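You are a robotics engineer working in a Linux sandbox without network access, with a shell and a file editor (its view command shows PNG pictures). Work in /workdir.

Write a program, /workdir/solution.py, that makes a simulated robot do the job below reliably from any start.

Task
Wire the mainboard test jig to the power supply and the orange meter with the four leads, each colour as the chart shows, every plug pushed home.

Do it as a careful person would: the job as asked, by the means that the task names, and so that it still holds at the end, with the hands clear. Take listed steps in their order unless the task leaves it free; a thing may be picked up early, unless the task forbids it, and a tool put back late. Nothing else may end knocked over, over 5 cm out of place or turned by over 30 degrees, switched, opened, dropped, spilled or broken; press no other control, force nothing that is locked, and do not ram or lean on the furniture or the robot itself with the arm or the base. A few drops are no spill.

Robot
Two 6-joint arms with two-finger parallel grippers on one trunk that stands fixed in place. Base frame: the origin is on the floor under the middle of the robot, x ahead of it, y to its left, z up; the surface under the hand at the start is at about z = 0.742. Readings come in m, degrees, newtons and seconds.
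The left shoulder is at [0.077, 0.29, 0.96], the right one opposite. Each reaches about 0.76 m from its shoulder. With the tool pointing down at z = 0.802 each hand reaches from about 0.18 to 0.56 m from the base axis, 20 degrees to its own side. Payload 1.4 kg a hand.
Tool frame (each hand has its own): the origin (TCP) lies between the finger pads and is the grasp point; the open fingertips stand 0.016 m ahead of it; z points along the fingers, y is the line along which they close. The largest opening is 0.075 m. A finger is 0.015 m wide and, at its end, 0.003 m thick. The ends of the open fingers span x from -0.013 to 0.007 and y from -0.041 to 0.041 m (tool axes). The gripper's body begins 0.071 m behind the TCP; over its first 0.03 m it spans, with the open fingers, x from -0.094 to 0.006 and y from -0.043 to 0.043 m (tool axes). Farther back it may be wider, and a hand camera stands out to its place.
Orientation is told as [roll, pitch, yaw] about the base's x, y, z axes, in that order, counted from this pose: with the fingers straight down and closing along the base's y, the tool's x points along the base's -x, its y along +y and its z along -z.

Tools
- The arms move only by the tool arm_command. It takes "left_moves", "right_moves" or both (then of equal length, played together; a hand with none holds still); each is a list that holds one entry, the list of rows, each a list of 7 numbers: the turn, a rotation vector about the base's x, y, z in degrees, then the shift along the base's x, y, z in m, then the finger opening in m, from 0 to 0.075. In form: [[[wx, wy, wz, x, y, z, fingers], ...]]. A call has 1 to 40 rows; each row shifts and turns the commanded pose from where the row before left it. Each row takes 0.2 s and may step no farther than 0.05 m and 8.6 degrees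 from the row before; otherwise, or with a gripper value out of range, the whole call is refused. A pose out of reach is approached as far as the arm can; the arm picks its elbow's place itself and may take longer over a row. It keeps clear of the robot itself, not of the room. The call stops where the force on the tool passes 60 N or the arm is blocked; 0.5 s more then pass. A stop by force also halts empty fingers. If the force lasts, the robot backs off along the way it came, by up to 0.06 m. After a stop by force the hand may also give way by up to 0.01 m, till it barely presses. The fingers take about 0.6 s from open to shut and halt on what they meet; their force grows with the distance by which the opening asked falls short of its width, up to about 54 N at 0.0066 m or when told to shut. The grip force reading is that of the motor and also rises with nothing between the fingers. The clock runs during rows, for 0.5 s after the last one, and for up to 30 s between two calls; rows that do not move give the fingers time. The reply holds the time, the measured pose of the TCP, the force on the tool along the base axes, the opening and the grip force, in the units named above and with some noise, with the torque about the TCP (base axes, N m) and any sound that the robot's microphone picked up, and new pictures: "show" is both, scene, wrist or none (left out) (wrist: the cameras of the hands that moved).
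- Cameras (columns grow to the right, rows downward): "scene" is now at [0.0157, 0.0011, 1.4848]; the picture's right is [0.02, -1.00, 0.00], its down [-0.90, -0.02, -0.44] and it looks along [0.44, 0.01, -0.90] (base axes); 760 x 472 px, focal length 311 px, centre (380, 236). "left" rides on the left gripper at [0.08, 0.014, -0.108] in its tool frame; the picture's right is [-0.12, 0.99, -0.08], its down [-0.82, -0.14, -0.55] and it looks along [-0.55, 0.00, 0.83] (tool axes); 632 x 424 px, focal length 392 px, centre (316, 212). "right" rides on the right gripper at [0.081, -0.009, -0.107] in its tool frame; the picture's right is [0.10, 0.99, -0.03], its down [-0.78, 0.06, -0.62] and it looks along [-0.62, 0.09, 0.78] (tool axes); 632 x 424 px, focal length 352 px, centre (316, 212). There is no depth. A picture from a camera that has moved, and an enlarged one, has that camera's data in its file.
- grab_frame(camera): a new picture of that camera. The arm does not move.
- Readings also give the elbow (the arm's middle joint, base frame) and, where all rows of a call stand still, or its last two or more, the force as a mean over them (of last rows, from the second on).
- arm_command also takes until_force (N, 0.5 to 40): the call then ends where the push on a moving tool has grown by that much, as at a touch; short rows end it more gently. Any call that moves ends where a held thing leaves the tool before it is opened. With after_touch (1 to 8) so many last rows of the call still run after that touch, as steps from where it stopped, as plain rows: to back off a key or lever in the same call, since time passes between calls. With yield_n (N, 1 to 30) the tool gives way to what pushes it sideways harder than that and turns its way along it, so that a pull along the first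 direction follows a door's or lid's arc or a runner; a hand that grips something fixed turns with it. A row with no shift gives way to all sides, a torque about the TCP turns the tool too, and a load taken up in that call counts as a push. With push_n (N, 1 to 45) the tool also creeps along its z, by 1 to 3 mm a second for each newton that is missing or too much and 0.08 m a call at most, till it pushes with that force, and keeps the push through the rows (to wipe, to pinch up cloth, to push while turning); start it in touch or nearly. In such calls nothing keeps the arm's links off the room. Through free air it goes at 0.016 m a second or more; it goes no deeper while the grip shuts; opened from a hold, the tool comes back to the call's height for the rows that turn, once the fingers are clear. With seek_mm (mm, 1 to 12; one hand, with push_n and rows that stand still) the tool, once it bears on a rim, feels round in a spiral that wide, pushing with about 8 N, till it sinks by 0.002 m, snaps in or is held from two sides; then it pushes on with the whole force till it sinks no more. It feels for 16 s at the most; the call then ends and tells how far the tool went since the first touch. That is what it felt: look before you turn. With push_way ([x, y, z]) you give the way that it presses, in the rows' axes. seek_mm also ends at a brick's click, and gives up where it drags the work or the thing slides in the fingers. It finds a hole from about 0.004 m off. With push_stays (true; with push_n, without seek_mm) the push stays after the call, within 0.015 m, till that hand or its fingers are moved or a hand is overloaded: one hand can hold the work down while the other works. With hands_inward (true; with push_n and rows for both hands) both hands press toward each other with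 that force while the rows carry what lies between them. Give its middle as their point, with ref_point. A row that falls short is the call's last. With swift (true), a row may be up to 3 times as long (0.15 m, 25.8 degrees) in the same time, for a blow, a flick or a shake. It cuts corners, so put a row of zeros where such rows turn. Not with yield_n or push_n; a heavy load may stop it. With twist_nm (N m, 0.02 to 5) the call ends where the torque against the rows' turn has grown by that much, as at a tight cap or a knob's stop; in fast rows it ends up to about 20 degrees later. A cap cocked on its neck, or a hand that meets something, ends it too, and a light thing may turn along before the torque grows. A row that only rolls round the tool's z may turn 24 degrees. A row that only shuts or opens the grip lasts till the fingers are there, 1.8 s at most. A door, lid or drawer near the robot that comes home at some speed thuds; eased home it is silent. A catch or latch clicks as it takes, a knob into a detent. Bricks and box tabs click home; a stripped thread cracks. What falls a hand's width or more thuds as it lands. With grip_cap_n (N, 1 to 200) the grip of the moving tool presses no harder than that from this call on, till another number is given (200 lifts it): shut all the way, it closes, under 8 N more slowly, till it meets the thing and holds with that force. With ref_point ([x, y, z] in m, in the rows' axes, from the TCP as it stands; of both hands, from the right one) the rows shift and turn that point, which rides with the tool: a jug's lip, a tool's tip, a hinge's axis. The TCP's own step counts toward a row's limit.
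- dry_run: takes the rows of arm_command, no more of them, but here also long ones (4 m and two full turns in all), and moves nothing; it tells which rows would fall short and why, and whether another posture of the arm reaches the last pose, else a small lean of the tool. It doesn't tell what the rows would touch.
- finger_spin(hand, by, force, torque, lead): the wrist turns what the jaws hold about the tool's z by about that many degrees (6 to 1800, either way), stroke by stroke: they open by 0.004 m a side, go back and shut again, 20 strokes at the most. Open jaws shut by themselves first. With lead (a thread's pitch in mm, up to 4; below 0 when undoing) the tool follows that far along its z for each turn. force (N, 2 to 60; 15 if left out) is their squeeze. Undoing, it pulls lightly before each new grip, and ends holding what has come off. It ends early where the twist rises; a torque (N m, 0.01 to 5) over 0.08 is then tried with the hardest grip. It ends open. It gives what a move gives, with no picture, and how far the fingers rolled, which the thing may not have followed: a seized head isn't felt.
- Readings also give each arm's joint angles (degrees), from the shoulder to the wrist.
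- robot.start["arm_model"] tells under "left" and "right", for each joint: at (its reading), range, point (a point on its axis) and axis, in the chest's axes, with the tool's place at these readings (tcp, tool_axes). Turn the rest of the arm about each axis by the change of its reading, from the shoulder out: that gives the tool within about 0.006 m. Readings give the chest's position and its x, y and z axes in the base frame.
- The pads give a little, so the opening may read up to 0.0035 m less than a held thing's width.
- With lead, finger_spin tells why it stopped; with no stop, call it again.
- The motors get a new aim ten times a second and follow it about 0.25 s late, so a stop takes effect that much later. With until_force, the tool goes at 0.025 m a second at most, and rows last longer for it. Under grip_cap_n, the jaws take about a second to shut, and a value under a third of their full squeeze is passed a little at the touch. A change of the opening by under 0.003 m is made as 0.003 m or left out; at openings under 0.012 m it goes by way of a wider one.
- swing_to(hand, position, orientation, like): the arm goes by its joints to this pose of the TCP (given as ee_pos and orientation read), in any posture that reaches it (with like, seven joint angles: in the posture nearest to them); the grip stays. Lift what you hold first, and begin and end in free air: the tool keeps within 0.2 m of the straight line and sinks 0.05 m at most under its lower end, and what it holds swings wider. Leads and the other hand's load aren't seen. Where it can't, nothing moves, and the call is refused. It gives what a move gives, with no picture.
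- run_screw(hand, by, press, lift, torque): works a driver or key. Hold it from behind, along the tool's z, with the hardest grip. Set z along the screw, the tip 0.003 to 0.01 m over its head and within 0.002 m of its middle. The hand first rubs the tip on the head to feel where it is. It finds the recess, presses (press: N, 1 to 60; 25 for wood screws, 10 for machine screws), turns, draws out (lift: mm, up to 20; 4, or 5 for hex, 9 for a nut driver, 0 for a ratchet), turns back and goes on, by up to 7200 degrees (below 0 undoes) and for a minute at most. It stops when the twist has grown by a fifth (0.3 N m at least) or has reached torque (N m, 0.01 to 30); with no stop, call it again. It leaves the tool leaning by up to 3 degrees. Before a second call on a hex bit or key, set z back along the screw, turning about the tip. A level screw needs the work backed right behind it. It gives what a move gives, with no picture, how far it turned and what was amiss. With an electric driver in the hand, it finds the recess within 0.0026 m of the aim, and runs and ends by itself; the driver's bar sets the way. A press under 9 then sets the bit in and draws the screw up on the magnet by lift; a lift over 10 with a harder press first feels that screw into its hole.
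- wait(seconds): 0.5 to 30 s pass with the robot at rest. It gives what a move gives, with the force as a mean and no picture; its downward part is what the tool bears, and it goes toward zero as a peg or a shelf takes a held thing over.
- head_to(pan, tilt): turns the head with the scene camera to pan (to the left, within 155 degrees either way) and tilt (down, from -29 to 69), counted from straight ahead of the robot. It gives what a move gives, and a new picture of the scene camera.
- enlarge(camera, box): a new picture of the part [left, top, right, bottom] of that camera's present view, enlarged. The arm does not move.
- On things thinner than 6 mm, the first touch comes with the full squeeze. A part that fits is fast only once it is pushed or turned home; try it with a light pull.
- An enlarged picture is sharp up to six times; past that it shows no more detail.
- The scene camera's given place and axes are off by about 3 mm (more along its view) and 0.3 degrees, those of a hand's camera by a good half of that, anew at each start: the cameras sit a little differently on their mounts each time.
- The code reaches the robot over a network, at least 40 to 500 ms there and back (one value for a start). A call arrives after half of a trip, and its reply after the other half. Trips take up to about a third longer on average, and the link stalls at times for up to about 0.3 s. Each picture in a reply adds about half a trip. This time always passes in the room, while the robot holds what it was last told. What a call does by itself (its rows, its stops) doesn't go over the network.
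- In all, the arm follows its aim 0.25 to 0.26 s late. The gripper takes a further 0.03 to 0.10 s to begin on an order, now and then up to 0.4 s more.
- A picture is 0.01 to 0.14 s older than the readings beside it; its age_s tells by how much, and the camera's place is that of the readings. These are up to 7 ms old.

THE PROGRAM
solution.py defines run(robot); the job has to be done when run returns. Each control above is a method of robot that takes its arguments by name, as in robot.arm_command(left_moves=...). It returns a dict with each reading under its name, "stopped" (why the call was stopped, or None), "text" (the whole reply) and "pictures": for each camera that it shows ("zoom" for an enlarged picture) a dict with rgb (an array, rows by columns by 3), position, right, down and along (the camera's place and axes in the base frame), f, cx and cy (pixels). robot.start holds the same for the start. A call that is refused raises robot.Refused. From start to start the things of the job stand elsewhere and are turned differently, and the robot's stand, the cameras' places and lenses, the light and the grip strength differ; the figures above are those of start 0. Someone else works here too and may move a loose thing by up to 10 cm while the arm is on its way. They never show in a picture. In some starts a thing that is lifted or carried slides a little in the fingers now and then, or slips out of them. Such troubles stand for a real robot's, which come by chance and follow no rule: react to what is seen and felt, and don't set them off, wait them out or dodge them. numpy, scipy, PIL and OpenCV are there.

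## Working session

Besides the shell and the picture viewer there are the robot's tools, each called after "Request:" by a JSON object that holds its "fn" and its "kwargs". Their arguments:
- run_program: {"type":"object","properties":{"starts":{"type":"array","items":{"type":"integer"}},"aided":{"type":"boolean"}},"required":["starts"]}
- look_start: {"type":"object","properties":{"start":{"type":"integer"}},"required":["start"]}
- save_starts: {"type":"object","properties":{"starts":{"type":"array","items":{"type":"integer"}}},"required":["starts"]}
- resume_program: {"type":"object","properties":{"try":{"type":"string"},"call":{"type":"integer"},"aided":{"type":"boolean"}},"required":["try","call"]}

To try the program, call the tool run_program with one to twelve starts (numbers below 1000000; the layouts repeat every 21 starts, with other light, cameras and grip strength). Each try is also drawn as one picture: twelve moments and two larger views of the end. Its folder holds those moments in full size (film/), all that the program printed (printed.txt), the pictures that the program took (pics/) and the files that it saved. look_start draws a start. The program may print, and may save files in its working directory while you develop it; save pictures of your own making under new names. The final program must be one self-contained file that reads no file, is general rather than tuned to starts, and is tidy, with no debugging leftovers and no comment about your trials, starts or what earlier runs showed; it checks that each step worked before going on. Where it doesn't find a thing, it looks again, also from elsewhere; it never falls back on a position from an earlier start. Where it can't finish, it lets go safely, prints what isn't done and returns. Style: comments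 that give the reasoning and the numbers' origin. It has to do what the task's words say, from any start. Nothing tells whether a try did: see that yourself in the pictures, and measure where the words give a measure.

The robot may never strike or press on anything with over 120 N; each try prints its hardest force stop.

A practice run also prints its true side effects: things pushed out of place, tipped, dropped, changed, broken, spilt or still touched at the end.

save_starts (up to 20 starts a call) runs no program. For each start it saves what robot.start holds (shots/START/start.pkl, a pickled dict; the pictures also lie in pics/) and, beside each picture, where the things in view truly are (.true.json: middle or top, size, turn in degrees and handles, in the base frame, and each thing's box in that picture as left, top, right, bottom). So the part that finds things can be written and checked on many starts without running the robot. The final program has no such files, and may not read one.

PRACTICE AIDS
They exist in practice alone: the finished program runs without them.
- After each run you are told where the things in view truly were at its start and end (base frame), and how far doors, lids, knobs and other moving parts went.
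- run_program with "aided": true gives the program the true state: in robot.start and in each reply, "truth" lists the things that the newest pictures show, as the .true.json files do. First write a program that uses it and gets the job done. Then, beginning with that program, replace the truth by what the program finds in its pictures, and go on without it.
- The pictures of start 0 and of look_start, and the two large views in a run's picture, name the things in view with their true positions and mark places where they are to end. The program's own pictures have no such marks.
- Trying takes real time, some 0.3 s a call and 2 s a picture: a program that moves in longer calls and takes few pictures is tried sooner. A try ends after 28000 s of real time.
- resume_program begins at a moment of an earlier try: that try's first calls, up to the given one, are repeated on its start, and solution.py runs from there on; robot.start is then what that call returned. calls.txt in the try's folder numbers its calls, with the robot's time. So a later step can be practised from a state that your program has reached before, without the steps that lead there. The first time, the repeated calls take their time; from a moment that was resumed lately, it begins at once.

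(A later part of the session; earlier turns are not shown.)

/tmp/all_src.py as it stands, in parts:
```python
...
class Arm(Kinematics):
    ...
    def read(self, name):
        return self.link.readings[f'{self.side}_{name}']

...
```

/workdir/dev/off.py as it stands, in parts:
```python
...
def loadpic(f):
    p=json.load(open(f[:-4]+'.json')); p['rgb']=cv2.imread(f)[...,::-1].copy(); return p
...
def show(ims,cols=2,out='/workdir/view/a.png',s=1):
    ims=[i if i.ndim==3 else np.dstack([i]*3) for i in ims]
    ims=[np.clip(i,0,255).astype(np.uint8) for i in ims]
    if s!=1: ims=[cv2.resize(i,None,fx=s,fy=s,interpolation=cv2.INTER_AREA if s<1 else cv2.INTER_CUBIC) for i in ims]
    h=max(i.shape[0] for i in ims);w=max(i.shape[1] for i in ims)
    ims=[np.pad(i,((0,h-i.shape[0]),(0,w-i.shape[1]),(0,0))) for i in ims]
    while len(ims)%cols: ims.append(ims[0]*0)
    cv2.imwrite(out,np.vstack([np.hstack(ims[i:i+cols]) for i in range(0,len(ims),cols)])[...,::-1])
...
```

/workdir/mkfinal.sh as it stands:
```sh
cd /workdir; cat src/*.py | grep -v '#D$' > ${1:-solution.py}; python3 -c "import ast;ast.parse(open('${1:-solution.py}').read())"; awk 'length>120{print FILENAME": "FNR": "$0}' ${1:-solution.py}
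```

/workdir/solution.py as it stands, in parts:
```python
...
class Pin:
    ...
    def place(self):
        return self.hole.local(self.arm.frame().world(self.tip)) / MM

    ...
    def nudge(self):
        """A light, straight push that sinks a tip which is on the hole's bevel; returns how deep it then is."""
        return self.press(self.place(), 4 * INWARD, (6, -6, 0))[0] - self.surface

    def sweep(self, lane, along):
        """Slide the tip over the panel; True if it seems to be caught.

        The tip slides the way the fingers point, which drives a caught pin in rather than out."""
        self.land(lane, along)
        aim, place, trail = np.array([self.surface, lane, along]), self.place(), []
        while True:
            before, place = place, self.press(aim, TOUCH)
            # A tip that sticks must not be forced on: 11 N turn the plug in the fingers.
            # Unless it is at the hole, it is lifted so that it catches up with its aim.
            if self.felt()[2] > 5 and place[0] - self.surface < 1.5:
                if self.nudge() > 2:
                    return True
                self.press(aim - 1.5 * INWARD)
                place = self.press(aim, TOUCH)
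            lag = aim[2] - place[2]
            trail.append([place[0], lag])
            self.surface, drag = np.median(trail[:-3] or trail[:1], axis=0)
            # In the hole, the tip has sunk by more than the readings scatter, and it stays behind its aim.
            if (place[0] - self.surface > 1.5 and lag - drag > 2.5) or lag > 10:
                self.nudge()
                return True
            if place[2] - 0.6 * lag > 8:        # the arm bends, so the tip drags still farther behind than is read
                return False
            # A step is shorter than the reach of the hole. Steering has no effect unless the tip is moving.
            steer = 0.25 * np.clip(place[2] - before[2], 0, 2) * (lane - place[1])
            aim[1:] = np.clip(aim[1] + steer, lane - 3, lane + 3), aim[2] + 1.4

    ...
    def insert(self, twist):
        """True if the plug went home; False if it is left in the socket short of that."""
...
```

View /workdir/view/a.png

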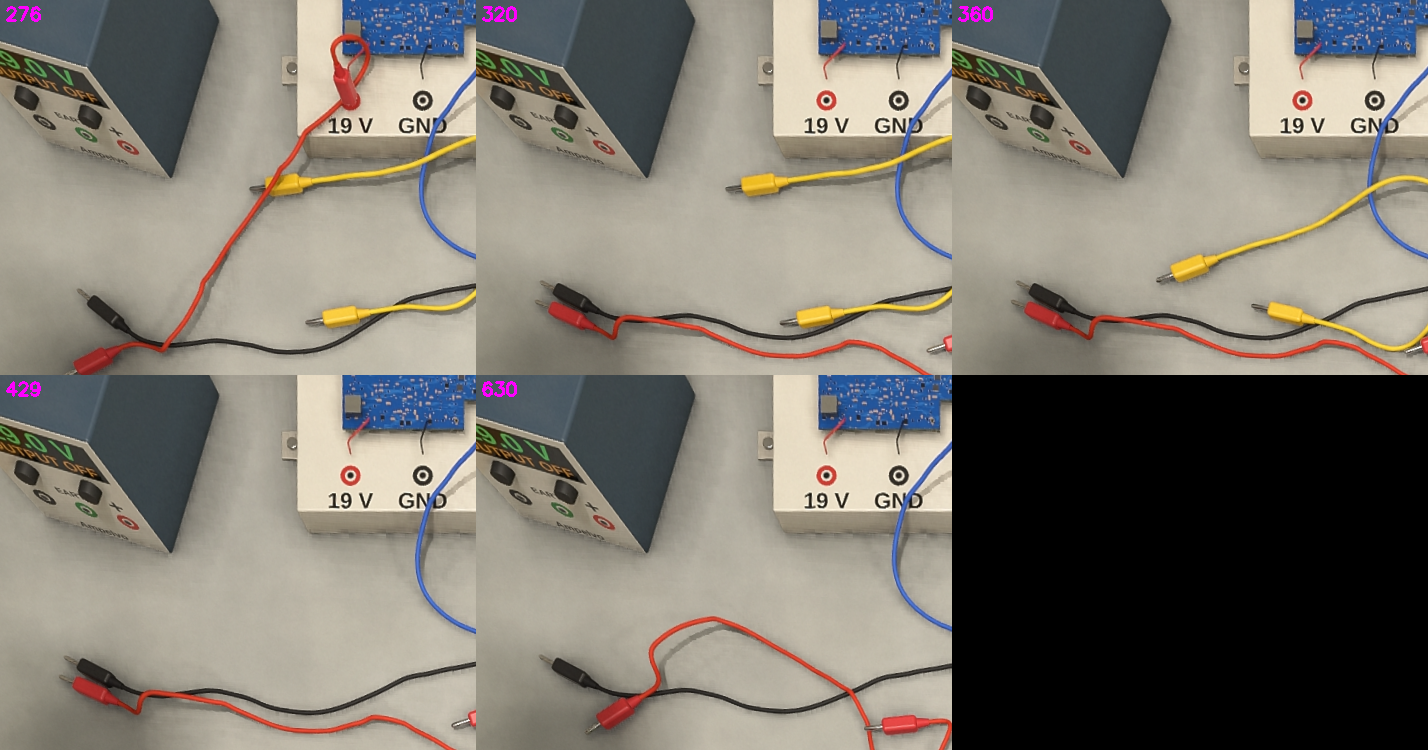

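```bash
cd /workdir && sed -n '/ring red 0.64/,$p' runs/095_start138/printed.txt | cut -c11-80 | awk '{printf "%s%s",$0,(NR%2?"   |   ":"\n")}' | head -64; python3 - <<'EOF'
exec(open('dev/off.py').read())
F=sorted(glob.glob('runs/095_start138/pics/*left.png')); print(F)
show([loadpic(f)['rgb'] for f in F[-2:]+['runs/092_start138/pics/221_left.png']+glob.glob('runs/094_start138/pics/*left.png')],2)
EOF
```

```text
 0.64 [-1.1 -0.2  0. ] [-0.4 -0.4 -0.4]   |   [ -4   0 -10] 0 0 [ -3.6  -0.2 -10. ] [-2. -0. -1.]
[ -2   0 -10] 0 0 [ -2.7  -0.1 -10.1] [-1. -0.  0.]   |   [  0   0 -10] 0 0 [-2.4  0.6 -9. ] [-3. -0. -1.]
[  2   0 -10] 0 0 [-2.3  0.2 -7.5] [-4.  0. -2.]   |   [ -2.3   0.  -10. ] 2.5 0 [-2.4  0.3 -9.2] [0. 0. 1.]
[ -2.3   0.  -10. ] 2.5 0 [-2.4  0.2 -9.2] [ 1. -0. -0.]   |   [-2.3  0.  -8.6] 2.5 0 [-1.9  0.2 -8.9] [-4.  0. -4.]
[-2.3 -0.  -7.2] 2.5 0 [-2.   0.9 -7.1] [-5.  1. -4.]   |   [-2.3 -0.4 -5.8] 2.5 0 [-1.9 -0.1 -6.6] [-6.  1. -5.]
[-2.3 -0.4 -4.4] 2.5 0 [-1.8  0.9 -5.9] [-6.  0. -4.]   |   [-2.3 -0.6 -3. ] 2.5 0 [-1.9  0.  -4.1] [-7.  1. -3.]
[-2.3 -0.6 -1.6] 2.5 0 [-2.  -0.1 -2.9] [-6.  1. -3.]   |   [-2.3 -0.6 -0.2] 2.5 0 [-1.7 -0.1 -1.2] [-6.  0. -3.]
[-2.3 -0.5  1.2] 2.5 0 [-1.8 -0.1  0.1] [-6.  0. -4.]   |   [-2.3 -0.5  2.6] 2.5 0 [-2.1  0.1  1.4] [-6.  0. -4.]
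[-2.3 -0.5  4. ] 2.5 0 [-1.9  0.2  1.9] [-5.  0. -4.]   |   [-2.3 -0.5  5.4] 2.5 0 [-1.8  0.4  2.9] [-5. -1. -4.]
[-2.3 -0.6  6.8] 2.5 0 [-1.7  0.3  4.3] [-5. -1. -4.]   |   [-2.3 -0.7  8.2] 2.5 0 [-1.8  0.3  6.8] [-5. -1. -3.]
[-2.3 -0.9  9.6] 2.5 0 [-1.2  0.9  8.1] [-4.  0. -1.]   |   [-2.3 -1.2 11. ] 2.5 0 [0.3 0.9 9.1] [-1.  0. -1.]
[-24.    0.9   9.1] 0 0 [-23.7   2.8  11. ] [ 2. -1.  2.]   |   [ -4.    2.2 -10. ] 0 0 [-3.7  2.1 -9.6] [-2.  0. -2.]
[ -2.    2.2 -10. ] 0 0 [-2.5  2.1 -9. ] [-4.  0. -2.]   |   [  0.    2.2 -10. ] 0 0 [-2.5  1.  -8. ] [-3.  0. -3.]
[  2.    2.2 -10. ] 0 0 [-2.4  1.4 -5.7] [-5. -0. -3.]   |   [ -2.4   2.2 -10. ] 2.5 0 [-2.7  1.7 -7.6] [-0. -1.  1.]
[ -2.4   2.2 -10. ] 2.5 0 [-2.7  1.7 -7.6] [-1.  0.  1.]   |   [-2.4  2.2 -8.6] 2.5 0 [-2.5  1.7 -7.4] [-4.  0. -3.]
[-2.4  2.2 -7.2] 2.5 0 [-1.9  1.6 -6.9] [-5.  0. -4.]   |   [-2.4  2.3 -5.8] 2.5 0 [-2.3  1.9 -6.6] [-3.  1. -3.]
[-2.4  2.3 -4.4] 2.5 0 [-1.8  2.4 -5.8] [-5.  1. -3.]   |   [-2.4  2.3 -3. ] 2.5 0 [-1.8  1.8 -4. ] [-4. -0. -4.]
[-2.4  2.5 -1.6] 2.5 0 [-1.8  2.3 -2.2] [-4.  0. -4.]   |   [-2.4  2.4 -0.2] 2.5 0 [-1.8  2.5 -1.5] [-4. -0. -4.]
[-2.4  2.4  1.2] 2.5 0 [-1.8  2.6  0.3] [-5.  0. -5.]   |   [-2.4  2.2  2.6] 2.5 0 [-1.9  2.   2.5] [-6.  1. -4.]
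[-2.4  2.3  4. ] 2.5 0 [-1.9  2.4  3.7] [-5.  1. -4.]   |   [-2.4  2.2  5.4] 2.5 0 [-1.6  1.4  5.1] [-6.  0. -5.]
[-1.6  1.4  5.1] 4 0 [-1.5  1.9  6.6] [-6.  1. -2.]   |   [-3.9  2.2  5.4] 0 0 [-5.3  1.5  8.5] [ 3. -0.  2.]
[-2.4  2.2  5.4] 2.5 0 [-2.1  1.5  5.8] [-2. -0.  1.]   |   [-2.4  2.6  6.8] 2.5 0 [-1.5  2.1  6.6] [-5.  0. -3.]
[-2.4  2.6  8.2] 2.5 0 [-1.3  2.   8.1] [-3. -0. -2.]   |   [-24.    2.    8.1] 0 0 [-23.8   0.4   9.3] [ 0. -0. -0.]
[ -4.   -2.2 -10. ] 0 0 [-4.  -2.4 -9.7] [-1.  1. -0.]   |   [ -2.   -2.2 -10. ] 0 0 [ -3.   -2.2 -10.2] [-3.  0.  0.]
[  0.   -2.2 -10. ] 0 0 [-2.2 -2.4 -8.4] [-3.  0.  1.]   |   [  2.   -2.2 -10. ] 0 0 [-2.2 -2.8 -6.4] [-4.  2. -2.]
[ -2.2  -2.2 -10. ] 2.5 0 [-2.3 -2.3 -8.8] [-1.  1.  0.]   |   [ -2.2  -2.2 -10. ] 2.5 0 [-2.4 -2.3 -8.8] [ 0. -1.  1.]
[-2.2 -2.2 -8.6] 2.5 0 [-2.1 -2.4 -8.6] [-3.  0. -2.]   |   [-2.2 -2.2 -7.2] 2.5 0 [-2.  -2.4 -8.2] [-4.  1. -3.]
[-2.2 -2.2 -5.8] 2.5 0 [-1.8 -1.9 -7.3] [-5. -1. -4.]   |   [-2.2 -2.2 -4.4] 2.5 0 [-1.9 -1.1 -5.5] [-5.  0. -4.]
[-2.2 -2.7 -3. ] 2.5 0 [-1.4 -2.  -3.8] [-7.  0. -5.]   |   [-2.2 -2.8 -1.6] 2.5 0 [-1.8 -2.5 -2.1] [-3.  1. -2.]
[-2.2 -2.7 -0.2] 2.5 0 [-1.6 -2.  -0.8] [-6.  1. -4.]   |   [-2.2 -2.7  1.2] 2.5 0 [-1.5 -1.5  0.2] [-6.  0. -4.]
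[-2.2 -2.9  2.6] 2.5 0 [-1.7 -1.7  1.3] [-5. -0. -4.]   |   [-2.2 -3.1  4. ] 2.5 0 [-1.5 -2.2  3.4] [-6.  1. -5.]
[-2.2 -3.1  5.4] 2.5 0 [-1.6 -1.7  4.8] [-5.  0. -4.]   |   [-2.2 -3.2  6.8] 2.5 0 [-1.7 -2.5  5.3] [-6.  1. -5.]
[-2.2 -3.2  8.2] 2.5 0 [-1.7 -2.   6.4] [-6.  1. -4.]   |   [-2.2 -3.3  9.6] 2.5 0 [-1.6 -2.4  7.7] [-5. -0. -4.]
[-2.2 -3.2 11. ] 2.5 0 [-1.6 -2.5  9.3] [-6.  0. -4.]   |   [-24.   -2.5   9.3] 0 0 [-24.2  -2.    9.6] [ 1. -1.  1.]
[ -4.    4.4 -10. ] 0 0 [ -3.4   3.5 -10.4] [-1. -0. -1.]   |   [ -2.    4.4 -10. ] 0 0 [-2.8  3.4 -9.9] [ 0.  0. -1.]
[  0.    4.4 -10. ] 0 0 [-2.2  3.6 -8.5] [-3.  0. -3.]   |   [  2.    4.4 -10. ] 0 0 [-2.1  3.1 -7.4] [-4.  1. -4.]
[ -2.1   4.4 -10. ] 2.5 0 [-2.   3.3 -7.8] [-1. -0.  2.]   |   [ -2.1   4.4 -10. ] 2.5 0 [-2.   3.3 -7.8] [-1. -0.  1.]
[-2.1  4.4 -8.6] 2.5 0 [-1.9  3.1 -7.6] [-3.  0. -3.]   |   [-2.1  4.5 -7.2] 2.5 0 [-1.7  3.  -7. ] [-5.  0. -3.]
[-2.1  4.7 -5.8] 2.5 0 [-1.7  4.4 -6. ] [-5.  0. -4.]   |   [-2.1  4.7 -4.4] 2.5 0 [-1.7  4.4 -5.6] [-6. -0. -3.]
[-2.1  4.7 -3. ] 2.5 0 [-1.4  3.7 -3.9] [-6.  0. -5.]   |   [-2.1  5.  -1.6] 2.5 0 [-1.5  4.8 -2.4] [-7. -1. -4.]
[-2.1  4.9 -0.2] 2.5 0 [-1.6  4.9 -0.8] [-5. -1. -4.]   |   [-2.1  4.7  1.2] 2.5 0 [-1.3  4.8  0.7] [-6. -1. -5.]
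[-2.1  4.5  2.6] 2.5 0 [-1.5  4.9  1.4] [-6. -1. -4.]   |   [-2.1  4.4  4. ] 2.5 0 [-1.5  4.5  3.8] [-5.  1. -4.]
[-2.1  4.4  5.4] 2.5 0 [-1.6  4.6  4.1] [-5. -1. -4.]   |   [-2.1  4.4  6.8] 2.5 0 [-1.5  3.8  5.7] [-6.  0. -5.]
[-1.5  3.8  5.7] 4 0 [-1.2  3.7  5.5] [-5. -0.  0.]   |   [-3.6  4.4  6.8] 0 0 [-3.2  4.5  6.7] [-1. -1. -1.]
[-2.1  4.4  6.8] 2.5 0 [-1.   3.4  5.5] [-8. -0. -3.]   |   [-2.1  4.7  8.2] 2.5 0 [-1.4  3.7  6.6] [-7. -0. -4.]
[-2.1  4.9  9.6] 2.5 0 [-1.6  3.9  9.3] [-3.  0.  0.]   |   [-24.    3.9   9.3] 0 0 [-23.3   3.1  10.7] [ 2. -1.  1.]
[ -4.   -4.4 -10. ] 0 0 [-4.8 -4.4 -9.9] [-2.  0. -1.]   |   [ -2.   -4.4 -10. ] 0 0 [ -2.7  -4.6 -10.5] [-1.  1. -0.]
[  0.   -4.4 -10. ] 0 0 [-2.1 -4.8 -8.9] [-3. -0.  1.]   |   [  2.   -4.4 -10. ] 0 0 [-1.8 -5.  -7.2] [-5.  1. -1.]
[ -1.8  -4.4 -10. ] 2.5 0 [-2.1 -4.2 -8.4] [ 0. -1.  1.]   |   [ -1.8  -4.4 -10. ] 2.5 0 [-2.1 -4.2 -8.4] [0. 1. 1.]
[-1.8 -4.4 -8.6] 2.5 0 [-1.8 -4.4 -8.2] [-4.  1. -1.]   |   [-1.8 -4.4 -7.2] 2.5 0 [-1.4 -4.7 -7.4] [-5.  1. -5.]
[-1.8 -4.3 -5.8] 2.5 0 [-1.4 -4.7 -6.1] [-6.  1. -4.]   |   [-1.8 -4.2 -4.4] 2.5 0 [-1.2 -4.8 -4.9] [-6.  1. -5.]
[-1.8 -4.1 -3. ] 2.5 0 [-1.2 -4.8 -2.1] [-7.  0. -4.]   |   [-1.8 -3.9 -1.6] 2.5 0 [-1.5 -4.8 -1.8] [-5.  0. -4.]
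[-1.8 -3.9 -0.2] 2.5 0 [-1.4 -3.5 -1. ] [-6.  1. -4.]   |   [-1.8 -4.1  1.2] 2.5 0 [-1.1 -4.3  0.4] [-6.  1. -4.]
[-1.8 -4.1  2.6] 2.5 0 [-1.4 -4.   2. ] [-6.  1. -5.]   |   [-1.8 -4.3  4. ] 2.5 0 [-1.6 -4.6  3. ] [-5.  0. -4.]
[-1.8 -4.2  5.4] 2.5 0 [-1.4 -4.7  4.7] [-5.  1. -4.]   |   [-1.8 -4.1  6.8] 2.5 0 [-1.1 -4.3  5.9] [-5.  0. -5.]
[-1.8 -4.1  8.2] 2.5 0 [-1.4 -3.8  6.8] [-6. -1. -5.]   |   [-1.4 -3.8  6.8] 4 0 [-1.4 -3.9  6.8] [-4. -1.  2.]
[-3.3 -4.1  8.2] 0 0 [-3.1 -4.1  8.7] [ 2. -0.  1.]   |   [-1.8 -4.1  8.2] 2.5 0 [-1.4 -4.9  7.1] [-4. -0.  0.]
[-1.8 -3.9  9.6] 2.5 0 [-1.6 -5.   7.8] [-4.  2. -2.]   |   [-1.8 -3.8 11. ] 2.5 0 [-1.1 -5.2  9.1] [-6.  1. -3.]
[-1.8 -3.6 12.4] 2.5 0 [-1.4 -4.  10.9] [-6.  1. -5.]   |   [-1.4 -4.  10.9] 4 0 [-1.  -3.8 11.1] [-4. -0.  1.]
[-3.3 -3.6 12.4] 0 0 [-3.4 -3.9 12.9] [ 2. -1. -1.]   |   [-1.8 -3.6 12.4] 2.5 0 [-1.4 -3.9 11.5] [-3. -1. -1.]
[-24.   -3.9  11.5] 0 0 [-22.6  -3.8  11.7] [ 2. -1. -0.]   |   the pin did not find the hole.
[-1.8  0.4  2.4] [-2.7, 0.9, 0.7]   |    call 586 t 0 cpu 49
supply - has no plug; supply + has no plug; jig 19 V has no plug; jig    |                                                                         
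['runs/095_start138/pics/390_left.png', 'runs/095_start138/pics/464_left.png']
```

View /workdir/view/a.png

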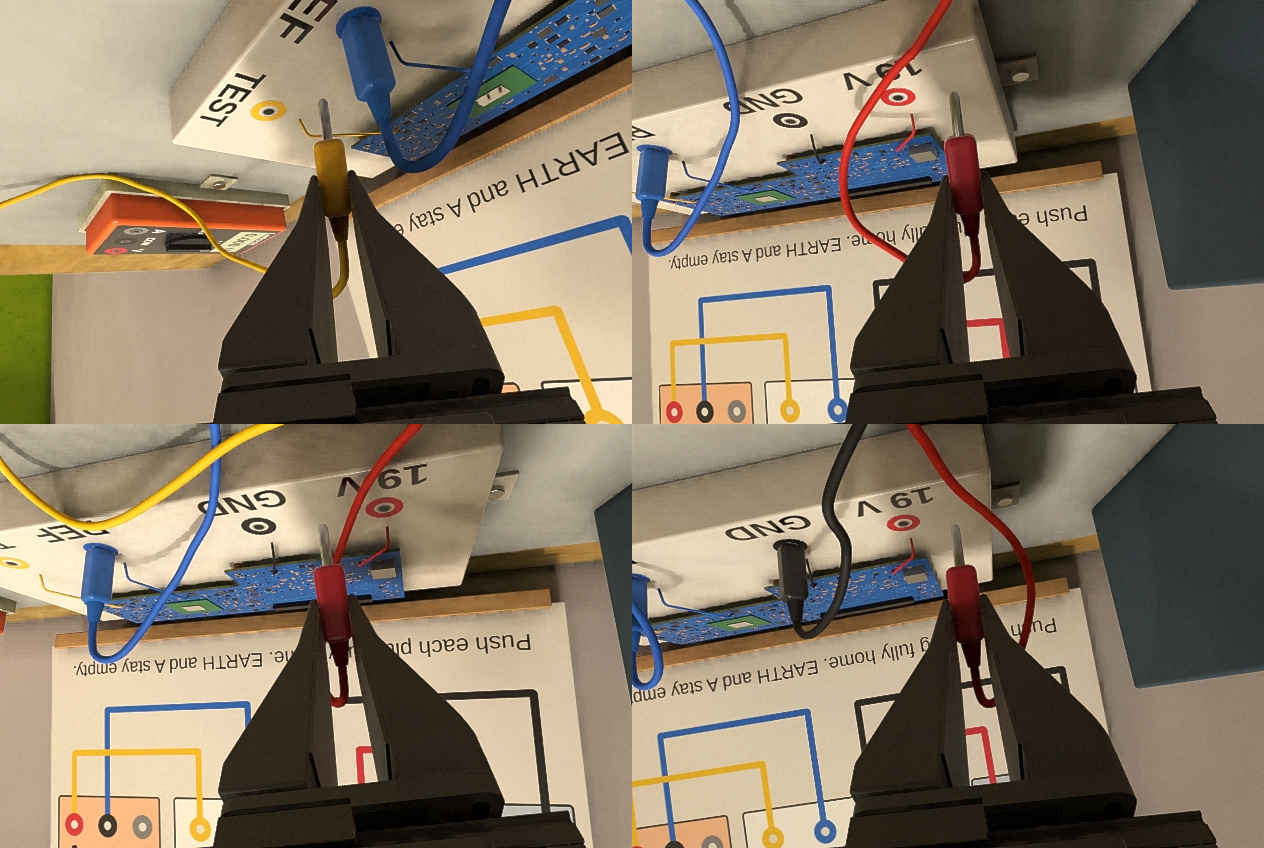

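```bash
cd /workdir && cat > e83.py <<'EOF'
import sys,re; sys.path.insert(0,'/workdir'); from ed import *
sub('i_skill','''            if (place[0] - self.surface > 1.5 and lag - drag > 2.5) or lag > 10:
                self.nudge()
                return True
            if place[2] - 0.6 * lag > 8:        # the arm bends, so the tip drags still farther behind than is read
                return False
''','''            sunk = place[0] - self.surface
            if (sunk > 1.5 and lag - drag > 2.5) or lag > 10:
                self.nudge()
                return True
            # The arm bends, so the tip drags still farther behind than is read. One that has begun to sink goes on.
            if place[2] - 0.6 * lag > (12 if sunk > 1 else 9):
                return False
''')
EOF
python3 e83.py; bash mkfinal.sh; python3 -m pyflakes solution.py; wc -l solution.py; grep -n "#D\|reseat\|comb\b" solution.py; cp solution.py old/final_096.py; cp -r src old/src_096
```

```text
2092 solution.py
python3.13: No module named pyflakes
```

Request:
{"fn": "run_program", "kwargs": {"starts": [159,180,141,144,98,100,101,103,104,115,154,156]}}

```text
start 159: the simulator could not run this start; take another

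start 180: the simulator could not run this start; take another

start 141: the simulator could not run this start; take another

start 144: the simulator could not run this start; take another

start 98: the simulator could not run this start; take another

start 100: the simulator could not run this start; take another

start 101: the simulator could not run this start; take another

start 103: the simulator could not run this start; take another

start 104: the simulator could not run this start; take another

start 115: the simulator could not run this start; take another

start 154: the simulator could not run this start; take another

start 156: the simulator could not run this start; take another
```

```bash
cd /workdir; df -h . /tmp; free -m; ls -d runs/09[5-9]*; ls -la runs/096* 2>/dev/null | head -30; du -sh runs; python3 -c "
import importlib.util as u; s=u.spec_from_file_location('s','solution.py'); m=u.module_from_spec(s); s.loader.exec_module(m); print(m.run)"
```

```text
Filesystem      Size  Used Avail Use% Mounted on
/dev/vda        252G   23G   59G  28% /
/dev/vda        252G   23G   59G  28% /
               total        used        free      shared  buff/cache   available
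Mem:            3983         350        3129          13         744        3632
Swap:              0           0           0
runs/095_start138
runs/096_start100
runs/096_start101
runs/096_start103
runs/096_start104
runs/096_start115
runs/096_start141
runs/096_start144
runs/096_start154
runs/096_start156
runs/096_start159
runs/096_start180
runs/096_start98
runs/096_start100:
total 140
drwxr-xr-x   4 agent agent   4096 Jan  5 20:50 .
drwxr-xr-x 257 agent agent  12288 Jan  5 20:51 ..
drwxr-xr-x   2 agent agent   4096 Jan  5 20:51 .link
drwxr-xr-x   2 agent agent   4096 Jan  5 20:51 pics
-rw-r--r--   1 agent agent      0 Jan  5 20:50 printed.txt
-rw-r--r--   1 agent agent 117572 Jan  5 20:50 solution.py

runs/096_start101:
total 140
drwxr-xr-x   4 agent agent   4096 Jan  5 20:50 .
drwxr-xr-x 257 agent agent  12288 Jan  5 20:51 ..
drwxr-xr-x   2 agent agent   4096 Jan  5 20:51 .link
drwxr-xr-x   2 agent agent   4096 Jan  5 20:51 pics
-rw-r--r--   1 agent agent      0 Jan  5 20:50 printed.txt
-rw-r--r--   1 agent agent 117572 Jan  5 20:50 solution.py

runs/096_start103:
total 140
drwxr-xr-x   4 agent agent   4096 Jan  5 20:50 .
drwxr-xr-x 257 agent agent  12288 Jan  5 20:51 ..
drwxr-xr-x   2 agent agent   4096 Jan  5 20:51 .link
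drwxr-xr-x   2 agent agent   4096 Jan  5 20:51 pics
-rw-r--r--   1 agent agent      0 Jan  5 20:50 printed.txt
-rw-r--r--   1 agent agent 117572 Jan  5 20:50 solution.py

runs/096_start104:
total 140
drwxr-xr-x   4 agent agent   4096 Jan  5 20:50 .
21G	runs
<function run at 0x7f165de360c0>
```

```bash
cd /workdir && for d in runs/096_*; do echo $d $(ls $d/pics | wc -l) $(ls $d/pics | tail -1) $(wc -c < $d/printed.txt); done
```

```text
runs/096_start100 96 080_right.png 0
runs/096_start101 78 052_left.png 0
runs/096_start103 98 082_right.png 0
runs/096_start104 78 052_left.png 0
runs/096_start115 104 090_right.png 0
runs/096_start141 76 048_left.png 0
runs/096_start144 96 082_right.png 0
runs/096_start154 82 064_left.png 0
runs/096_start156 68 042_left.png 0
runs/096_start159 86 062_left.png 0
runs/096_start180 92 069_left.png 0
runs/096_start98 92 069_left.png 0
```

Request:
{"fn": "run_program", "kwargs": {"starts": [201,222,162,165,119,121,122,124,125,136,175,177]}}

```text
start 201: the program ran to its end; ended at 1606 s after 938 calls; force stops 0; side effects: none; picture: runs/097_start201/film.png
truly, at the start (base frame, m): red patch lead middle [0.445, 0.115, 0.74]; red banana plug middle [0.452, 0.34, 0.74], turned -29.0 degrees; red banana plug middle [0.511, -0.073, 0.74], turned 44.0 degrees; yellow patch lead middle [0.435, 0.026, 0.74]; yellow banana plug middle [0.36, 0.225, 0.74], turned 46.0 degrees; yellow banana plug middle [0.441, -0.204, 0.74], turned 9.0 degrees; black patch lead middle [0.394, 0.196, 0.737]; black banana plug middle [0.372, 0.408, 0.74], turned -46.0 degrees; black banana plug middle [0.396, -0.018, 0.74], turned -36.0 degrees; blue patch lead middle [0.305, 0.051, 0.736]; blue banana plug middle [0.322,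 0.263, 0.74], turned -36.0 degrees; blue banana plug middle [0.381, -0.157, 0.74], turned -5.0 degrees; small power supply middle [0.552, 0.425, 0.797], turned -103.0 degrees; orange meter middle [0.599, -0.155, 0.752], turned -87.0 degrees
truly, at the end (base frame, m): red patch lead middle [0.456, 0.283, 0.766]; red banana plug middle [0.531, 0.233, 0.77], turned 80.0 degrees; red banana plug middle [0.474, 0.407, 0.767], turned 77.0 degrees; yellow patch lead middle [0.555, -0.047, 0.8]; yellow banana plug middle [0.543, 0.031, 0.77], turned -59.0 degrees; yellow banana plug middle [0.548, -0.184, 0.774], turned -58.0 degrees; black patch lead middle [0.488, 0.332, 0.784]; black banana plug middle [0.535, 0.175, 0.77], turned -97.0 degrees; black banana plug middle [0.49, 0.475, 0.767], turned -103.0 degrees; blue patch lead middle [0.519, 0.001, 0.786]; blue banana plug middle [0.546, -0.158, 0.774], turned 114.0 degrees; blue banana plug middle [0.54, 0.089, 0.77], turned -66.0 degrees
All eight plugs are home.

start 222: the program ran to its end; ended at 1681 s after 962 calls; force stops 0; side effects: none; picture: runs/097_start222/film.png
truly, at the start (base frame, m): red patch lead middle [0.444, 0.115, 0.74]; red banana plug middle [0.452, 0.34, 0.74], turned -29.0 degrees; red banana plug middle [0.511, -0.073, 0.74], turned 44.0 degrees; yellow patch lead middle [0.435, 0.026, 0.739]; yellow banana plug middle [0.36, 0.224, 0.74], turned 47.0 degrees; yellow banana plug middle [0.441, -0.205, 0.74], turned 8.0 degrees; black patch lead middle [0.394, 0.196, 0.737]; black banana plug middle [0.372, 0.408, 0.74], turned -46.0 degrees; black banana plug middle [0.396, -0.018, 0.74], turned -36.0 degrees; blue patch lead middle [0.305, 0.051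, 0.736]; blue banana plug middle [0.322, 0.263, 0.74], turned -36.0 degrees; blue banana plug middle [0.381, -0.156, 0.74], turned -5.0 degrees; small power supply middle [0.552, 0.425, 0.797], turned -103.0 degrees; orange meter middle [0.599, -0.155, 0.752], turned -87.0 degrees
truly, at the end (base frame, m): red patch lead middle [0.47, 0.328, 0.767]; red banana plug middle [0.531, 0.233, 0.77], turned 86.0 degrees; red banana plug middle [0.473, 0.406, 0.767], turned -102.0 degrees; yellow patch lead middle [0.558, -0.061, 0.79]; yellow banana plug middle [0.543, 0.031, 0.77], turned -127.0 degrees; yellow banana plug middle [0.548, -0.184, 0.774], turned -58.0 degrees; black patch lead middle [0.483, 0.325, 0.779]; black banana plug middle [0.489, 0.473, 0.767], turned -102.0 degrees; black banana plug middle [0.535, 0.175, 0.77], turned -97.0 degrees; blue patch lead middle [0.521, -0.003, 0.782]; blue banana plug middle [0.546, -0.158, 0.774], turned 114.0 degrees; blue banana plug middle [0.54, 0.089, 0.77], turned -66.0 degrees
Easing off: stopped in row 6 (left hand): the arm was blocked; the commanded pose is now the measured one.
All eight plugs are home.

start 162: the program ran to its end; ended at 1395 s after 747 calls; force stops 0; side effects: none; picture: runs/097_start162/film.png
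truly, at the start (base frame, m): red patch lead middle [0.439, 0.239, 0.744]; red banana plug middle [0.383, 0.47, 0.747], turned 15.0 degrees; red banana plug middle [0.494, 0.008, 0.747], turned 14.0 degrees; yellow patch lead middle [0.377, 0.183, 0.744]; yellow banana plug middle [0.325, 0.392, 0.747], turned 42.0 degrees; yellow banana plug middle [0.465, -0.009, 0.747], turned 56.0 degrees; black patch lead middle [0.401, 0.3, 0.744]; black banana plug middle [0.32, 0.502, 0.747], turned 45.0 degrees; black banana plug middle [0.438, 0.069, 0.747], turned 10.0 degrees; blue patch lead middle [0.368, 0.063, 0.744]; blue banana plug middle [0.321, 0.256, 0.747], turned 53.0 degrees; blue banana plug middle [0.397, -0.126, 0.747], turned 63.0 degrees; small power supply middle [0.509, 0.527, 0.805], turned -96.0 degrees
truly, at the end (base frame, m): red patch lead middle [0.44, 0.414, 0.768]; red banana plug middle [0.52, 0.348, 0.778], turned 104.0 degrees; red banana plug middle [0.432, 0.499, 0.775], turned -96.0 degrees; yellow patch lead middle [0.555, 0.075, 0.79]; yellow banana plug middle [0.566, 0.146, 0.778], turned 135.0 degrees; yellow banana plug middle [0.605, -0.064, 0.782], turned -60.0 degrees; black patch lead middle [0.422, 0.418, 0.789]; black banana plug middle [0.533, 0.29, 0.778], turned 150.0 degrees; black banana plug middle [0.439, 0.57, 0.775], turned -96.0 degrees; blue patch lead middle [0.549, 0.105, 0.79]; blue banana plug middle [0.599, -0.038, 0.782], turned 103.0 degrees; blue banana plug middle [0.553, 0.204, 0.778], turned -38.0 degrees
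All eight plugs are home.

start 165: the program ran to its end; ended at 1467 s after 747 calls; force stops 0; side effects: none; picture: runs/097_start165/film.png
truly, at the start (base frame, m): red patch lead middle [0.495, 0.074, 0.752]; red banana plug middle [0.487, 0.305, 0.756], turned -25.0 degrees; red banana plug middle [0.531, -0.159, 0.756], turned -3.0 degrees; yellow patch lead middle [0.447, -0.116, 0.752]; yellow banana plug middle [0.471, 0.096, 0.756], turned -23.0 degrees; yellow banana plug middle [0.455, -0.334, 0.756], turned -34.0 degrees; black patch lead middle [0.389, 0.084, 0.755]; black banana plug middle [0.387, 0.293, 0.756], turned -32.0 degrees; black banana plug middle [0.403, -0.133, 0.756], turned 10.0 degrees; blue patch lead middle [0.379, 0.088, 0.753]; blue banana plug middle [0.349, 0.301, 0.756], turned -36.0 degrees; blue banana plug middle [0.417, -0.136, 0.756], turned 14.0 degrees; small power supply middle [0.599, 0.344, 0.813], turned -58.0 degrees; door middle [-0.152, 0.66, 1.009], turned to 0.0 degrees (shut 0.0, open 100.0)
truly, at the end (base frame, m): red patch lead middle [0.497, 0.152, 0.783]; red banana plug middle [0.557, 0.164, 0.786], turned 85.0 degrees; red banana plug middle [0.556, 0.275, 0.783], turned -56.0 degrees; yellow patch lead middle [0.581, -0.157, 0.818]; yellow banana plug middle [0.571, -0.041, 0.786], turned 59.0 degrees; yellow banana plug middle [0.577, -0.255, 0.79], turned 117.0 degrees; black patch lead middle [0.494, 0.17, 0.777]; black banana plug middle [0.561, 0.105, 0.786], turned 78.0 degrees; black banana plug middle [0.519, 0.335, 0.783], turned -58.0 degrees; blue patch lead middle [0.559, -0.08, 0.801]; blue banana plug middle [0.567, 0.018, 0.786], turned 118.0 degrees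; blue banana plug middle [0.575, -0.228, 0.79], turned -164.0 degrees
truly, parts that move: door turns from 0 (shut) to 100 (open) degrees: 0 at the start, 0 to 0 on the way, 0 at the end
All eight plugs are home.

start 119: the program ran to its end; ended at 1545 s after 914 calls; force stops 0; side effects: none; picture: runs/097_start119/film.png
truly, at the start (base frame, m): red patch lead middle [0.472, 0.287, 0.741]; red banana plug middle [0.355, 0.458, 0.744], turned 69.0 degrees; red banana plug middle [0.48, 0.062, 0.744], turned -16.0 degrees; yellow patch lead middle [0.408, 0.031, 0.741]; yellow banana plug middle [0.41, 0.221, 0.744], turned -42.0 degrees; yellow banana plug middle [0.543, -0.146, 0.744], turned 51.0 degrees; black patch lead middle [0.415, 0.378, 0.741]; black banana plug middle [0.39, 0.611, 0.744], turned 2.0 degrees; black banana plug middle [0.453, 0.145, 0.744], turned 10.0 degrees; blue patch lead middle [0.325, 0.014, 0.74]; blue banana plug middle [0.294, 0.241, 0.744], turned 22.0 degrees; blue banana plug middle [0.384, -0.186, 0.744], turned 60.0 degrees; small power supply middle [0.538, 0.514, 0.801], turned -102.0 degrees; orange meter middle [0.639, -0.047, 0.757], turned -78.0 degrees
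truly, at the end (base frame, m): red patch lead middle [0.445, 0.367, 0.769]; red banana plug middle [0.516, 0.327, 0.774], turned 97.0 degrees; red banana plug middle [0.46, 0.493, 0.771], turned 79.0 degrees; yellow patch lead middle [0.554, 0.045, 0.799]; yellow banana plug middle [0.592, -0.084, 0.778], turned 130.0 degrees; yellow banana plug middle [0.557, 0.128, 0.775], turned -57.0 degrees; black patch lead middle [0.438, 0.413, 0.777]; black banana plug middle [0.527, 0.27, 0.775], turned 150.0 degrees; black banana plug middle [0.473, 0.561, 0.771], turned 78.0 degrees; blue patch lead middle [0.535, 0.09, 0.787]; blue banana plug middle [0.586, -0.059, 0.778], turned 122.0 degrees; blue banana plug middle [0.545, 0.185, 0.774], turned -53.0 degrees
All eight plugs are home.

start 121: the program ran to its end; ended at 1448 s after 719 calls; force stops 0; side effects: none; picture: runs/097_start121/film.png
truly, at the start (base frame, m): red patch lead middle [0.415, -0.018, 0.744]; red banana plug middle [0.394, 0.197, 0.746], turned 38.0 degrees; red banana plug middle [0.409, -0.25, 0.746], turned -5.0 degrees; yellow patch lead middle [0.335, -0.003, 0.743]; yellow banana plug middle [0.359, 0.196, 0.746], turned -36.0 degrees; yellow banana plug middle [0.37, -0.202, 0.746], turned -33.0 degrees; black patch lead middle [0.417, 0.054, 0.746]; black banana plug middle [0.453, -0.144, 0.746], turned 35.0 degrees; blue patch lead middle [0.379, -0.196, 0.742]; blue banana plug middle [0.359, 0.019, 0.746], turned 28.0 degrees; blue banana plug middle [0.359, -0.403, 0.746], turned 13.0 degrees; orange meter middle [0.511, -0.333, 0.757], turned -99.0 degrees; small power supply middle [0.624, 0.229, 0.802], turned -106.0 degrees
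truly, at the end (base frame, m): red patch lead middle [0.477, 0.105, 0.768]; red banana plug middle [0.531, 0.059, 0.775], turned -112.0 degrees; red banana plug middle [0.546, 0.216, 0.772], turned 76.0 degrees; yellow patch lead middle [0.539, -0.269, 0.833]; yellow banana plug middle [0.498, -0.138, 0.775], turned 34.0 degrees; yellow banana plug middle [0.454, -0.349, 0.779], turned -79.0 degrees; black patch lead middle [0.492, 0.127, 0.775]; black banana plug middle [0.522, 0.003, 0.775], turned 64.0 degrees; black banana plug middle [0.564, 0.281, 0.772], turned 78.0 degrees; blue patch lead middle [0.547, -0.216, 0.82]; blue banana plug middle [0.508, -0.082, 0.775], turned 110.0 degrees; blue banana plug middle [0.458, -0.324, 0.779], turned -91.0 degrees; door lever middle [0.239, 0.661, 1.02], turned to -0.0 degrees (shut 0.0, open 40.0)
truly, parts that move: door lever turns from 0 (shut) to 40 (open) degrees: -0 at the start, -0 to -0 on the way, -0 at the end
All eight plugs are home.

start 122: the program ran to its end; ended at 1309 s after 681 calls; force stops 0; side effects: none; picture: runs/097_start122/film.png
truly, at the start (base frame, m): red patch lead middle [0.39, 0.025, 0.743]; red banana plug middle [0.368, 0.256, 0.746], turned 6.0 degrees; red banana plug middle [0.395, -0.21, 0.746], turned 4.0 degrees; yellow patch lead middle [0.349, -0.079, 0.743]; yellow banana plug middle [0.413, 0.145, 0.749], turned -24.0 degrees; yellow banana plug middle [0.366, -0.305, 0.746], turned 23.0 degrees; black patch lead middle [0.415, 0.079, 0.743]; black banana plug middle [0.434, 0.309, 0.746], turned -26.0 degrees; black banana plug middle [0.421, -0.157, 0.746], turned 2.0 degrees; blue patch lead middle [0.274, -0.267, 0.743]; blue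 banana plug middle [0.299, -0.052, 0.746], turned -25.0 degrees; blue banana plug middle [0.356, -0.479, 0.746], turned 21.0 degrees; orange meter middle [0.5, -0.384, 0.758], turned -95.0 degrees; small power supply middle [0.534, 0.203, 0.801], turned -131.0 degrees
truly, at the end (base frame, m): red patch lead middle [0.46, 0.077, 0.774]; red banana plug middle [0.49, 0.006, 0.775], turned 61.0 degrees; red banana plug middle [0.458, 0.223, 0.772], turned 50.0 degrees; yellow patch lead middle [0.492, -0.274, 0.798]; yellow banana plug middle [0.445, -0.405, 0.779], turned -75.0 degrees; yellow banana plug middle [0.473, -0.19, 0.775], turned -83.0 degrees; black patch lead middle [0.457, 0.116, 0.777]; black banana plug middle [0.485, -0.049, 0.775], turned 55.0 degrees; black banana plug middle [0.502, 0.275, 0.772], turned 49.0 degrees; blue patch lead middle [0.523, -0.28, 0.83]; blue banana plug middle [0.478, -0.134, 0.775], turned 39.0 degrees; blue banana plug middle [0.448, -0.38, 0.779], turned -87.0 degrees
All eight plugs are home.

start 124: the program ran to its end; ended at 1558 s after 819 calls; force stops 0; side effects: none; picture: runs/097_start124/film.png
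truly, at the start (base frame, m): red patch lead middle [0.489, 0.149, 0.751]; red banana plug middle [0.434, 0.361, 0.754], turned 56.0 degrees; red banana plug middle [0.546, -0.075, 0.754], turned 5.0 degrees; yellow patch lead middle [0.412, 0.068, 0.751]; yellow banana plug middle [0.378, 0.302, 0.754], turned 9.0 degrees; yellow banana plug middle [0.413, -0.167, 0.754], turned -7.0 degrees; black patch lead middle [0.383, 0.208, 0.752]; black banana plug middle [0.325, 0.411, 0.754], turned -25.0 degrees; black banana plug middle [0.471, 0.004, 0.754], turned -5.0 degrees; blue patch lead middle [0.384, -0.033, 0.751]; blue banana plug middle [0.329, 0.182, 0.754], turned -26.0 degrees; blue banana plug middle [0.506, -0.21, 0.755], turned 77.0 degrees; small power supply middle [0.516, 0.465, 0.81], turned -41.0 degrees
truly, at the end (base frame, m): red patch lead middle [0.426, 0.265, 0.783]; red banana plug middle [0.495, 0.388, 0.781], turned 139.0 degrees; red banana plug middle [0.522, 0.234, 0.784], turned -37.0 degrees; yellow patch lead middle [0.578, -0.04, 0.797]; yellow banana plug middle [0.602, -0.174, 0.787], turned 36.0 degrees; yellow banana plug middle [0.565, 0.039, 0.784], turned -64.0 degrees; black patch lead middle [0.425, 0.259, 0.781]; black banana plug middle [0.534, 0.179, 0.784], turned 151.0 degrees; black banana plug middle [0.443, 0.433, 0.781], turned -41.0 degrees; blue patch lead middle [0.559, -0.01, 0.792]; blue banana plug middle [0.552, 0.095, 0.784], turned 124.0 degrees; blue banana plug middle [0.596, -0.148, 0.787], turned -64.0 degrees
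jig 19 V: the fingers stayed 0.0 mm apart and did not get the red lead.
All eight plugs are home.

start 125: the program ran to its end; ended at 1858 s after 911 calls; force stops 0; side effects: none; picture: runs/097_start125/film.png
truly, at the start (base frame, m): red patch lead middle [0.377, 0.011, 0.739]; red banana plug middle [0.289, 0.207, 0.741], turned 10.0 degrees; red banana plug middle [0.384, -0.196, 0.741], turned -40.0 degrees; yellow patch lead middle [0.405, -0.026, 0.737]; yellow banana plug middle [0.385, 0.181, 0.741], turned 27.0 degrees; yellow banana plug middle [0.35, -0.239, 0.741], turned 3.0 degrees; black patch lead middle [0.378, 0.144, 0.738]; black banana plug middle [0.35, 0.346, 0.741], turned 48.0 degrees; black banana plug middle [0.34, -0.087, 0.741], turned -15.0 degrees; blue patch lead middle [0.256, 0.019, 0.735]; blue banana plug middle [0.272, 0.219, 0.741], turned -46.0 degrees; blue banana plug middle [0.305, -0.189, 0.741], turned -25.0 degrees; small power supply middle [0.533, 0.364, 0.799], turned -131.0 degrees; orange meter middle [0.531, -0.258, 0.753], turned -90.0 degrees
truly, at the end (base frame, m): red patch lead middle [0.423, 0.249, 0.763]; red banana plug middle [0.487, 0.136, 0.771], turned 74.0 degrees; red banana plug middle [0.457, 0.38, 0.768], turned 50.0 degrees; yellow patch lead middle [0.498, -0.136, 0.8]; yellow banana plug middle [0.477, -0.284, 0.776], turned 21.0 degrees; yellow banana plug middle [0.486, -0.071, 0.771], turned -129.0 degrees; black patch lead middle [0.458, 0.264, 0.784]; black banana plug middle [0.487, 0.077, 0.771], turned 65.0 degrees; black banana plug middle [0.502, 0.434, 0.768], turned 50.0 degrees; blue patch lead middle [0.462, -0.103, 0.786]; blue banana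 plug middle [0.477, -0.258, 0.775], turned 102.0 degrees; blue banana plug middle [0.486, -0.012, 0.771], turned -49.0 degrees
All eight plugs are home.

start 136: the program ran to its end; ended at 1325 s after 727 calls; force stops 0; side effects: none; picture: runs/097_start136/film.png
truly, at the start (base frame, m): red patch lead middle [0.344, 0.051, 0.744]; red banana plug middle [0.323, 0.273, 0.747], turned 8.0 degrees; red banana plug middle [0.437, -0.141, 0.747], turned 49.0 degrees; yellow patch lead middle [0.366, -0.186, 0.744]; yellow banana plug middle [0.421, 0.023, 0.747], turned -8.0 degrees; yellow banana plug middle [0.437, -0.355, 0.747], turned 71.0 degrees; black patch lead middle [0.298, 0.125, 0.744]; black banana plug middle [0.271, 0.361, 0.747], turned 6.0 degrees; black banana plug middle [0.325, -0.111, 0.747], turned 6.0 degrees; blue patch lead middle [0.25, -0.092, 0.743]; blue banana plug middle [0.267, 0.136, 0.747], turned 10.0 degrees; blue banana plug middle [0.278, -0.304, 0.747], turned 39.0 degrees; small power supply middle [0.482, 0.319, 0.806], turned -27.0 degrees; orange meter middle [0.536, -0.269, 0.759], turned -85.0 degrees
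truly, at the end (base frame, m): red patch lead middle [0.424, 0.11, 0.781]; red banana plug middle [0.456, 0.12, 0.778], turned 70.0 degrees; red banana plug middle [0.48, 0.236, 0.775], turned -25.0 degrees; yellow patch lead middle [0.433, -0.186, 0.811]; yellow banana plug middle [0.483, -0.301, 0.782], turned -2.0 degrees; yellow banana plug middle [0.474, -0.088, 0.778], turned -133.0 degrees; black patch lead middle [0.41, 0.083, 0.774]; black banana plug middle [0.461, 0.06, 0.778], turned 63.0 degrees; black banana plug middle [0.417, 0.269, 0.775], turned -27.0 degrees; blue patch lead middle [0.435, -0.147, 0.812]; blue banana plug middle [0.469, -0.029, 0.778], turned 47.0 degrees; blue banana plug middle [0.481, -0.274, 0.782], turned -170.0 degrees
All eight plugs are home.

start 175: the program ran to its end; ended at 1224 s after 699 calls; force stops 0; side effects: none; picture: runs/097_start175/film.png
truly, at the start (base frame, m): red patch lead middle [0.459, -0.018, 0.747]; red banana plug middle [0.48, 0.219, 0.749], turned -5.0 degrees; red banana plug middle [0.442, -0.255, 0.75], turned -3.0 degrees; yellow patch lead middle [0.441, -0.151, 0.749]; yellow banana plug middle [0.5, 0.071, 0.749], turned -34.0 degrees; yellow banana plug middle [0.433, -0.385, 0.749], turned 4.0 degrees; black patch lead middle [0.323, 0.025, 0.746]; black banana plug middle [0.416, 0.215, 0.749], turned -62.0 degrees; black banana plug middle [0.363, -0.198, 0.749], turned 16.0 degrees; blue patch lead middle [0.297, -0.243, 0.746]; blue banana plug middle [0.409, -0.044, 0.749], turned -58.0 degrees; blue banana plug middle [0.245, -0.467, 0.749], turned 6.0 degrees; orange meter middle [0.548, -0.388, 0.762], turned -98.0 degrees; small power supply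 middle [0.628, 0.147, 0.808], turned -76.0 degrees
truly, at the end (base frame, m): red patch lead middle [0.489, -0.008, 0.779]; red banana plug middle [0.558, 0.009, 0.781], turned 66.0 degrees; red banana plug middle [0.564, 0.094, 0.777], turned 104.0 degrees; yellow patch lead middle [0.485, -0.259, 0.805]; yellow banana plug middle [0.489, -0.407, 0.785], turned 98.0 degrees; yellow banana plug middle [0.528, -0.199, 0.781], turned -82.0 degrees; black patch lead middle [0.491, 0.003, 0.774]; black banana plug middle [0.549, -0.05, 0.781], turned 62.0 degrees; black banana plug middle [0.546, 0.163, 0.777], turned 103.0 degrees; blue patch lead middle [0.532, -0.281, 0.808]; blue banana plug middle [0.536, -0.139, 0.781], turned 35.0 degrees; blue banana plug middle [0.493, -0.381, 0.785], turned 86.0 degrees; door lever middle [0.254, 0.599, 1.024], turned to -0.0 degrees (shut 0.0, open 40.0)
truly, parts that move: door lever turns from 0 (shut) to 40 (open) degrees: -0 at the start, -0 to -0 on the way, -0 at the end
All eight plugs are home.

start 177: the program ran to its end; ended at 1705 s after 891 calls; force stops 0; side effects: none; picture: runs/097_start177/film.png
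truly, at the start (base frame, m): red patch lead middle [0.444, 0.024, 0.742]; red banana plug middle [0.469, 0.254, 0.745], turned -15.0 degrees; red banana plug middle [0.384, -0.176, 0.745], turned -73.0 degrees; yellow patch lead middle [0.38, -0.215, 0.742]; yellow banana plug middle [0.401, 0.019, 0.745], turned -5.0 degrees; yellow banana plug middle [0.36, -0.45, 0.745], turned -5.0 degrees; black patch lead middle [0.326, 0.059, 0.743]; black banana plug middle [0.396, 0.271, 0.745], turned -30.0 degrees; black banana plug middle [0.339, -0.169, 0.745], turned 0.0 degrees; blue patch lead middle [0.291, -0.139, 0.742]; blue banana plug middle [0.35, 0.073, 0.745], turned 8.0 degrees; blue banana plug middle [0.259, -0.362, 0.745], turned -14.0 degrees; orange meter middle [0.461, -0.387, 0.757], turned -104.0 degrees; small power supply middle [0.592, 0.193, 0.8], turned -97.0 degrees
truly, at the end (base frame, m): red patch lead middle [0.45, 0.075, 0.792]; red banana plug middle [0.515, -0.001, 0.774], turned -64.0 degrees; red banana plug middle [0.52, 0.167, 0.771], turned 83.0 degrees; yellow patch lead middle [0.373, -0.283, 0.845]; yellow banana plug middle [0.467, -0.189, 0.774], turned 28.0 degrees; yellow banana plug middle [0.405, -0.398, 0.778], turned -95.0 degrees; black patch lead middle [0.443, 0.091, 0.767]; black banana plug middle [0.502, -0.055, 0.774], turned 55.0 degrees; black banana plug middle [0.527, 0.234, 0.771], turned -97.0 degrees; blue patch lead middle [0.503, -0.28, 0.839]; blue banana plug middle [0.481, -0.136, 0.774], turned 29.0 degrees; blue banana plug middle [0.411, -0.374, 0.778], turned -97.0 degrees; door lever middle [0.277, 0.626, 1.02], turned to -0.0 degrees (shut 0.0, open 40.0)
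truly, parts that move: door lever turns from 0 (shut) to 40 (open) degrees: -0 at the start, -0 to -0 on the way, -0 at the end
jig 19 V: stopped in row 27 (left hand): the arm was blocked; the commanded pose is now the measured one.
All eight plugs are home.
```

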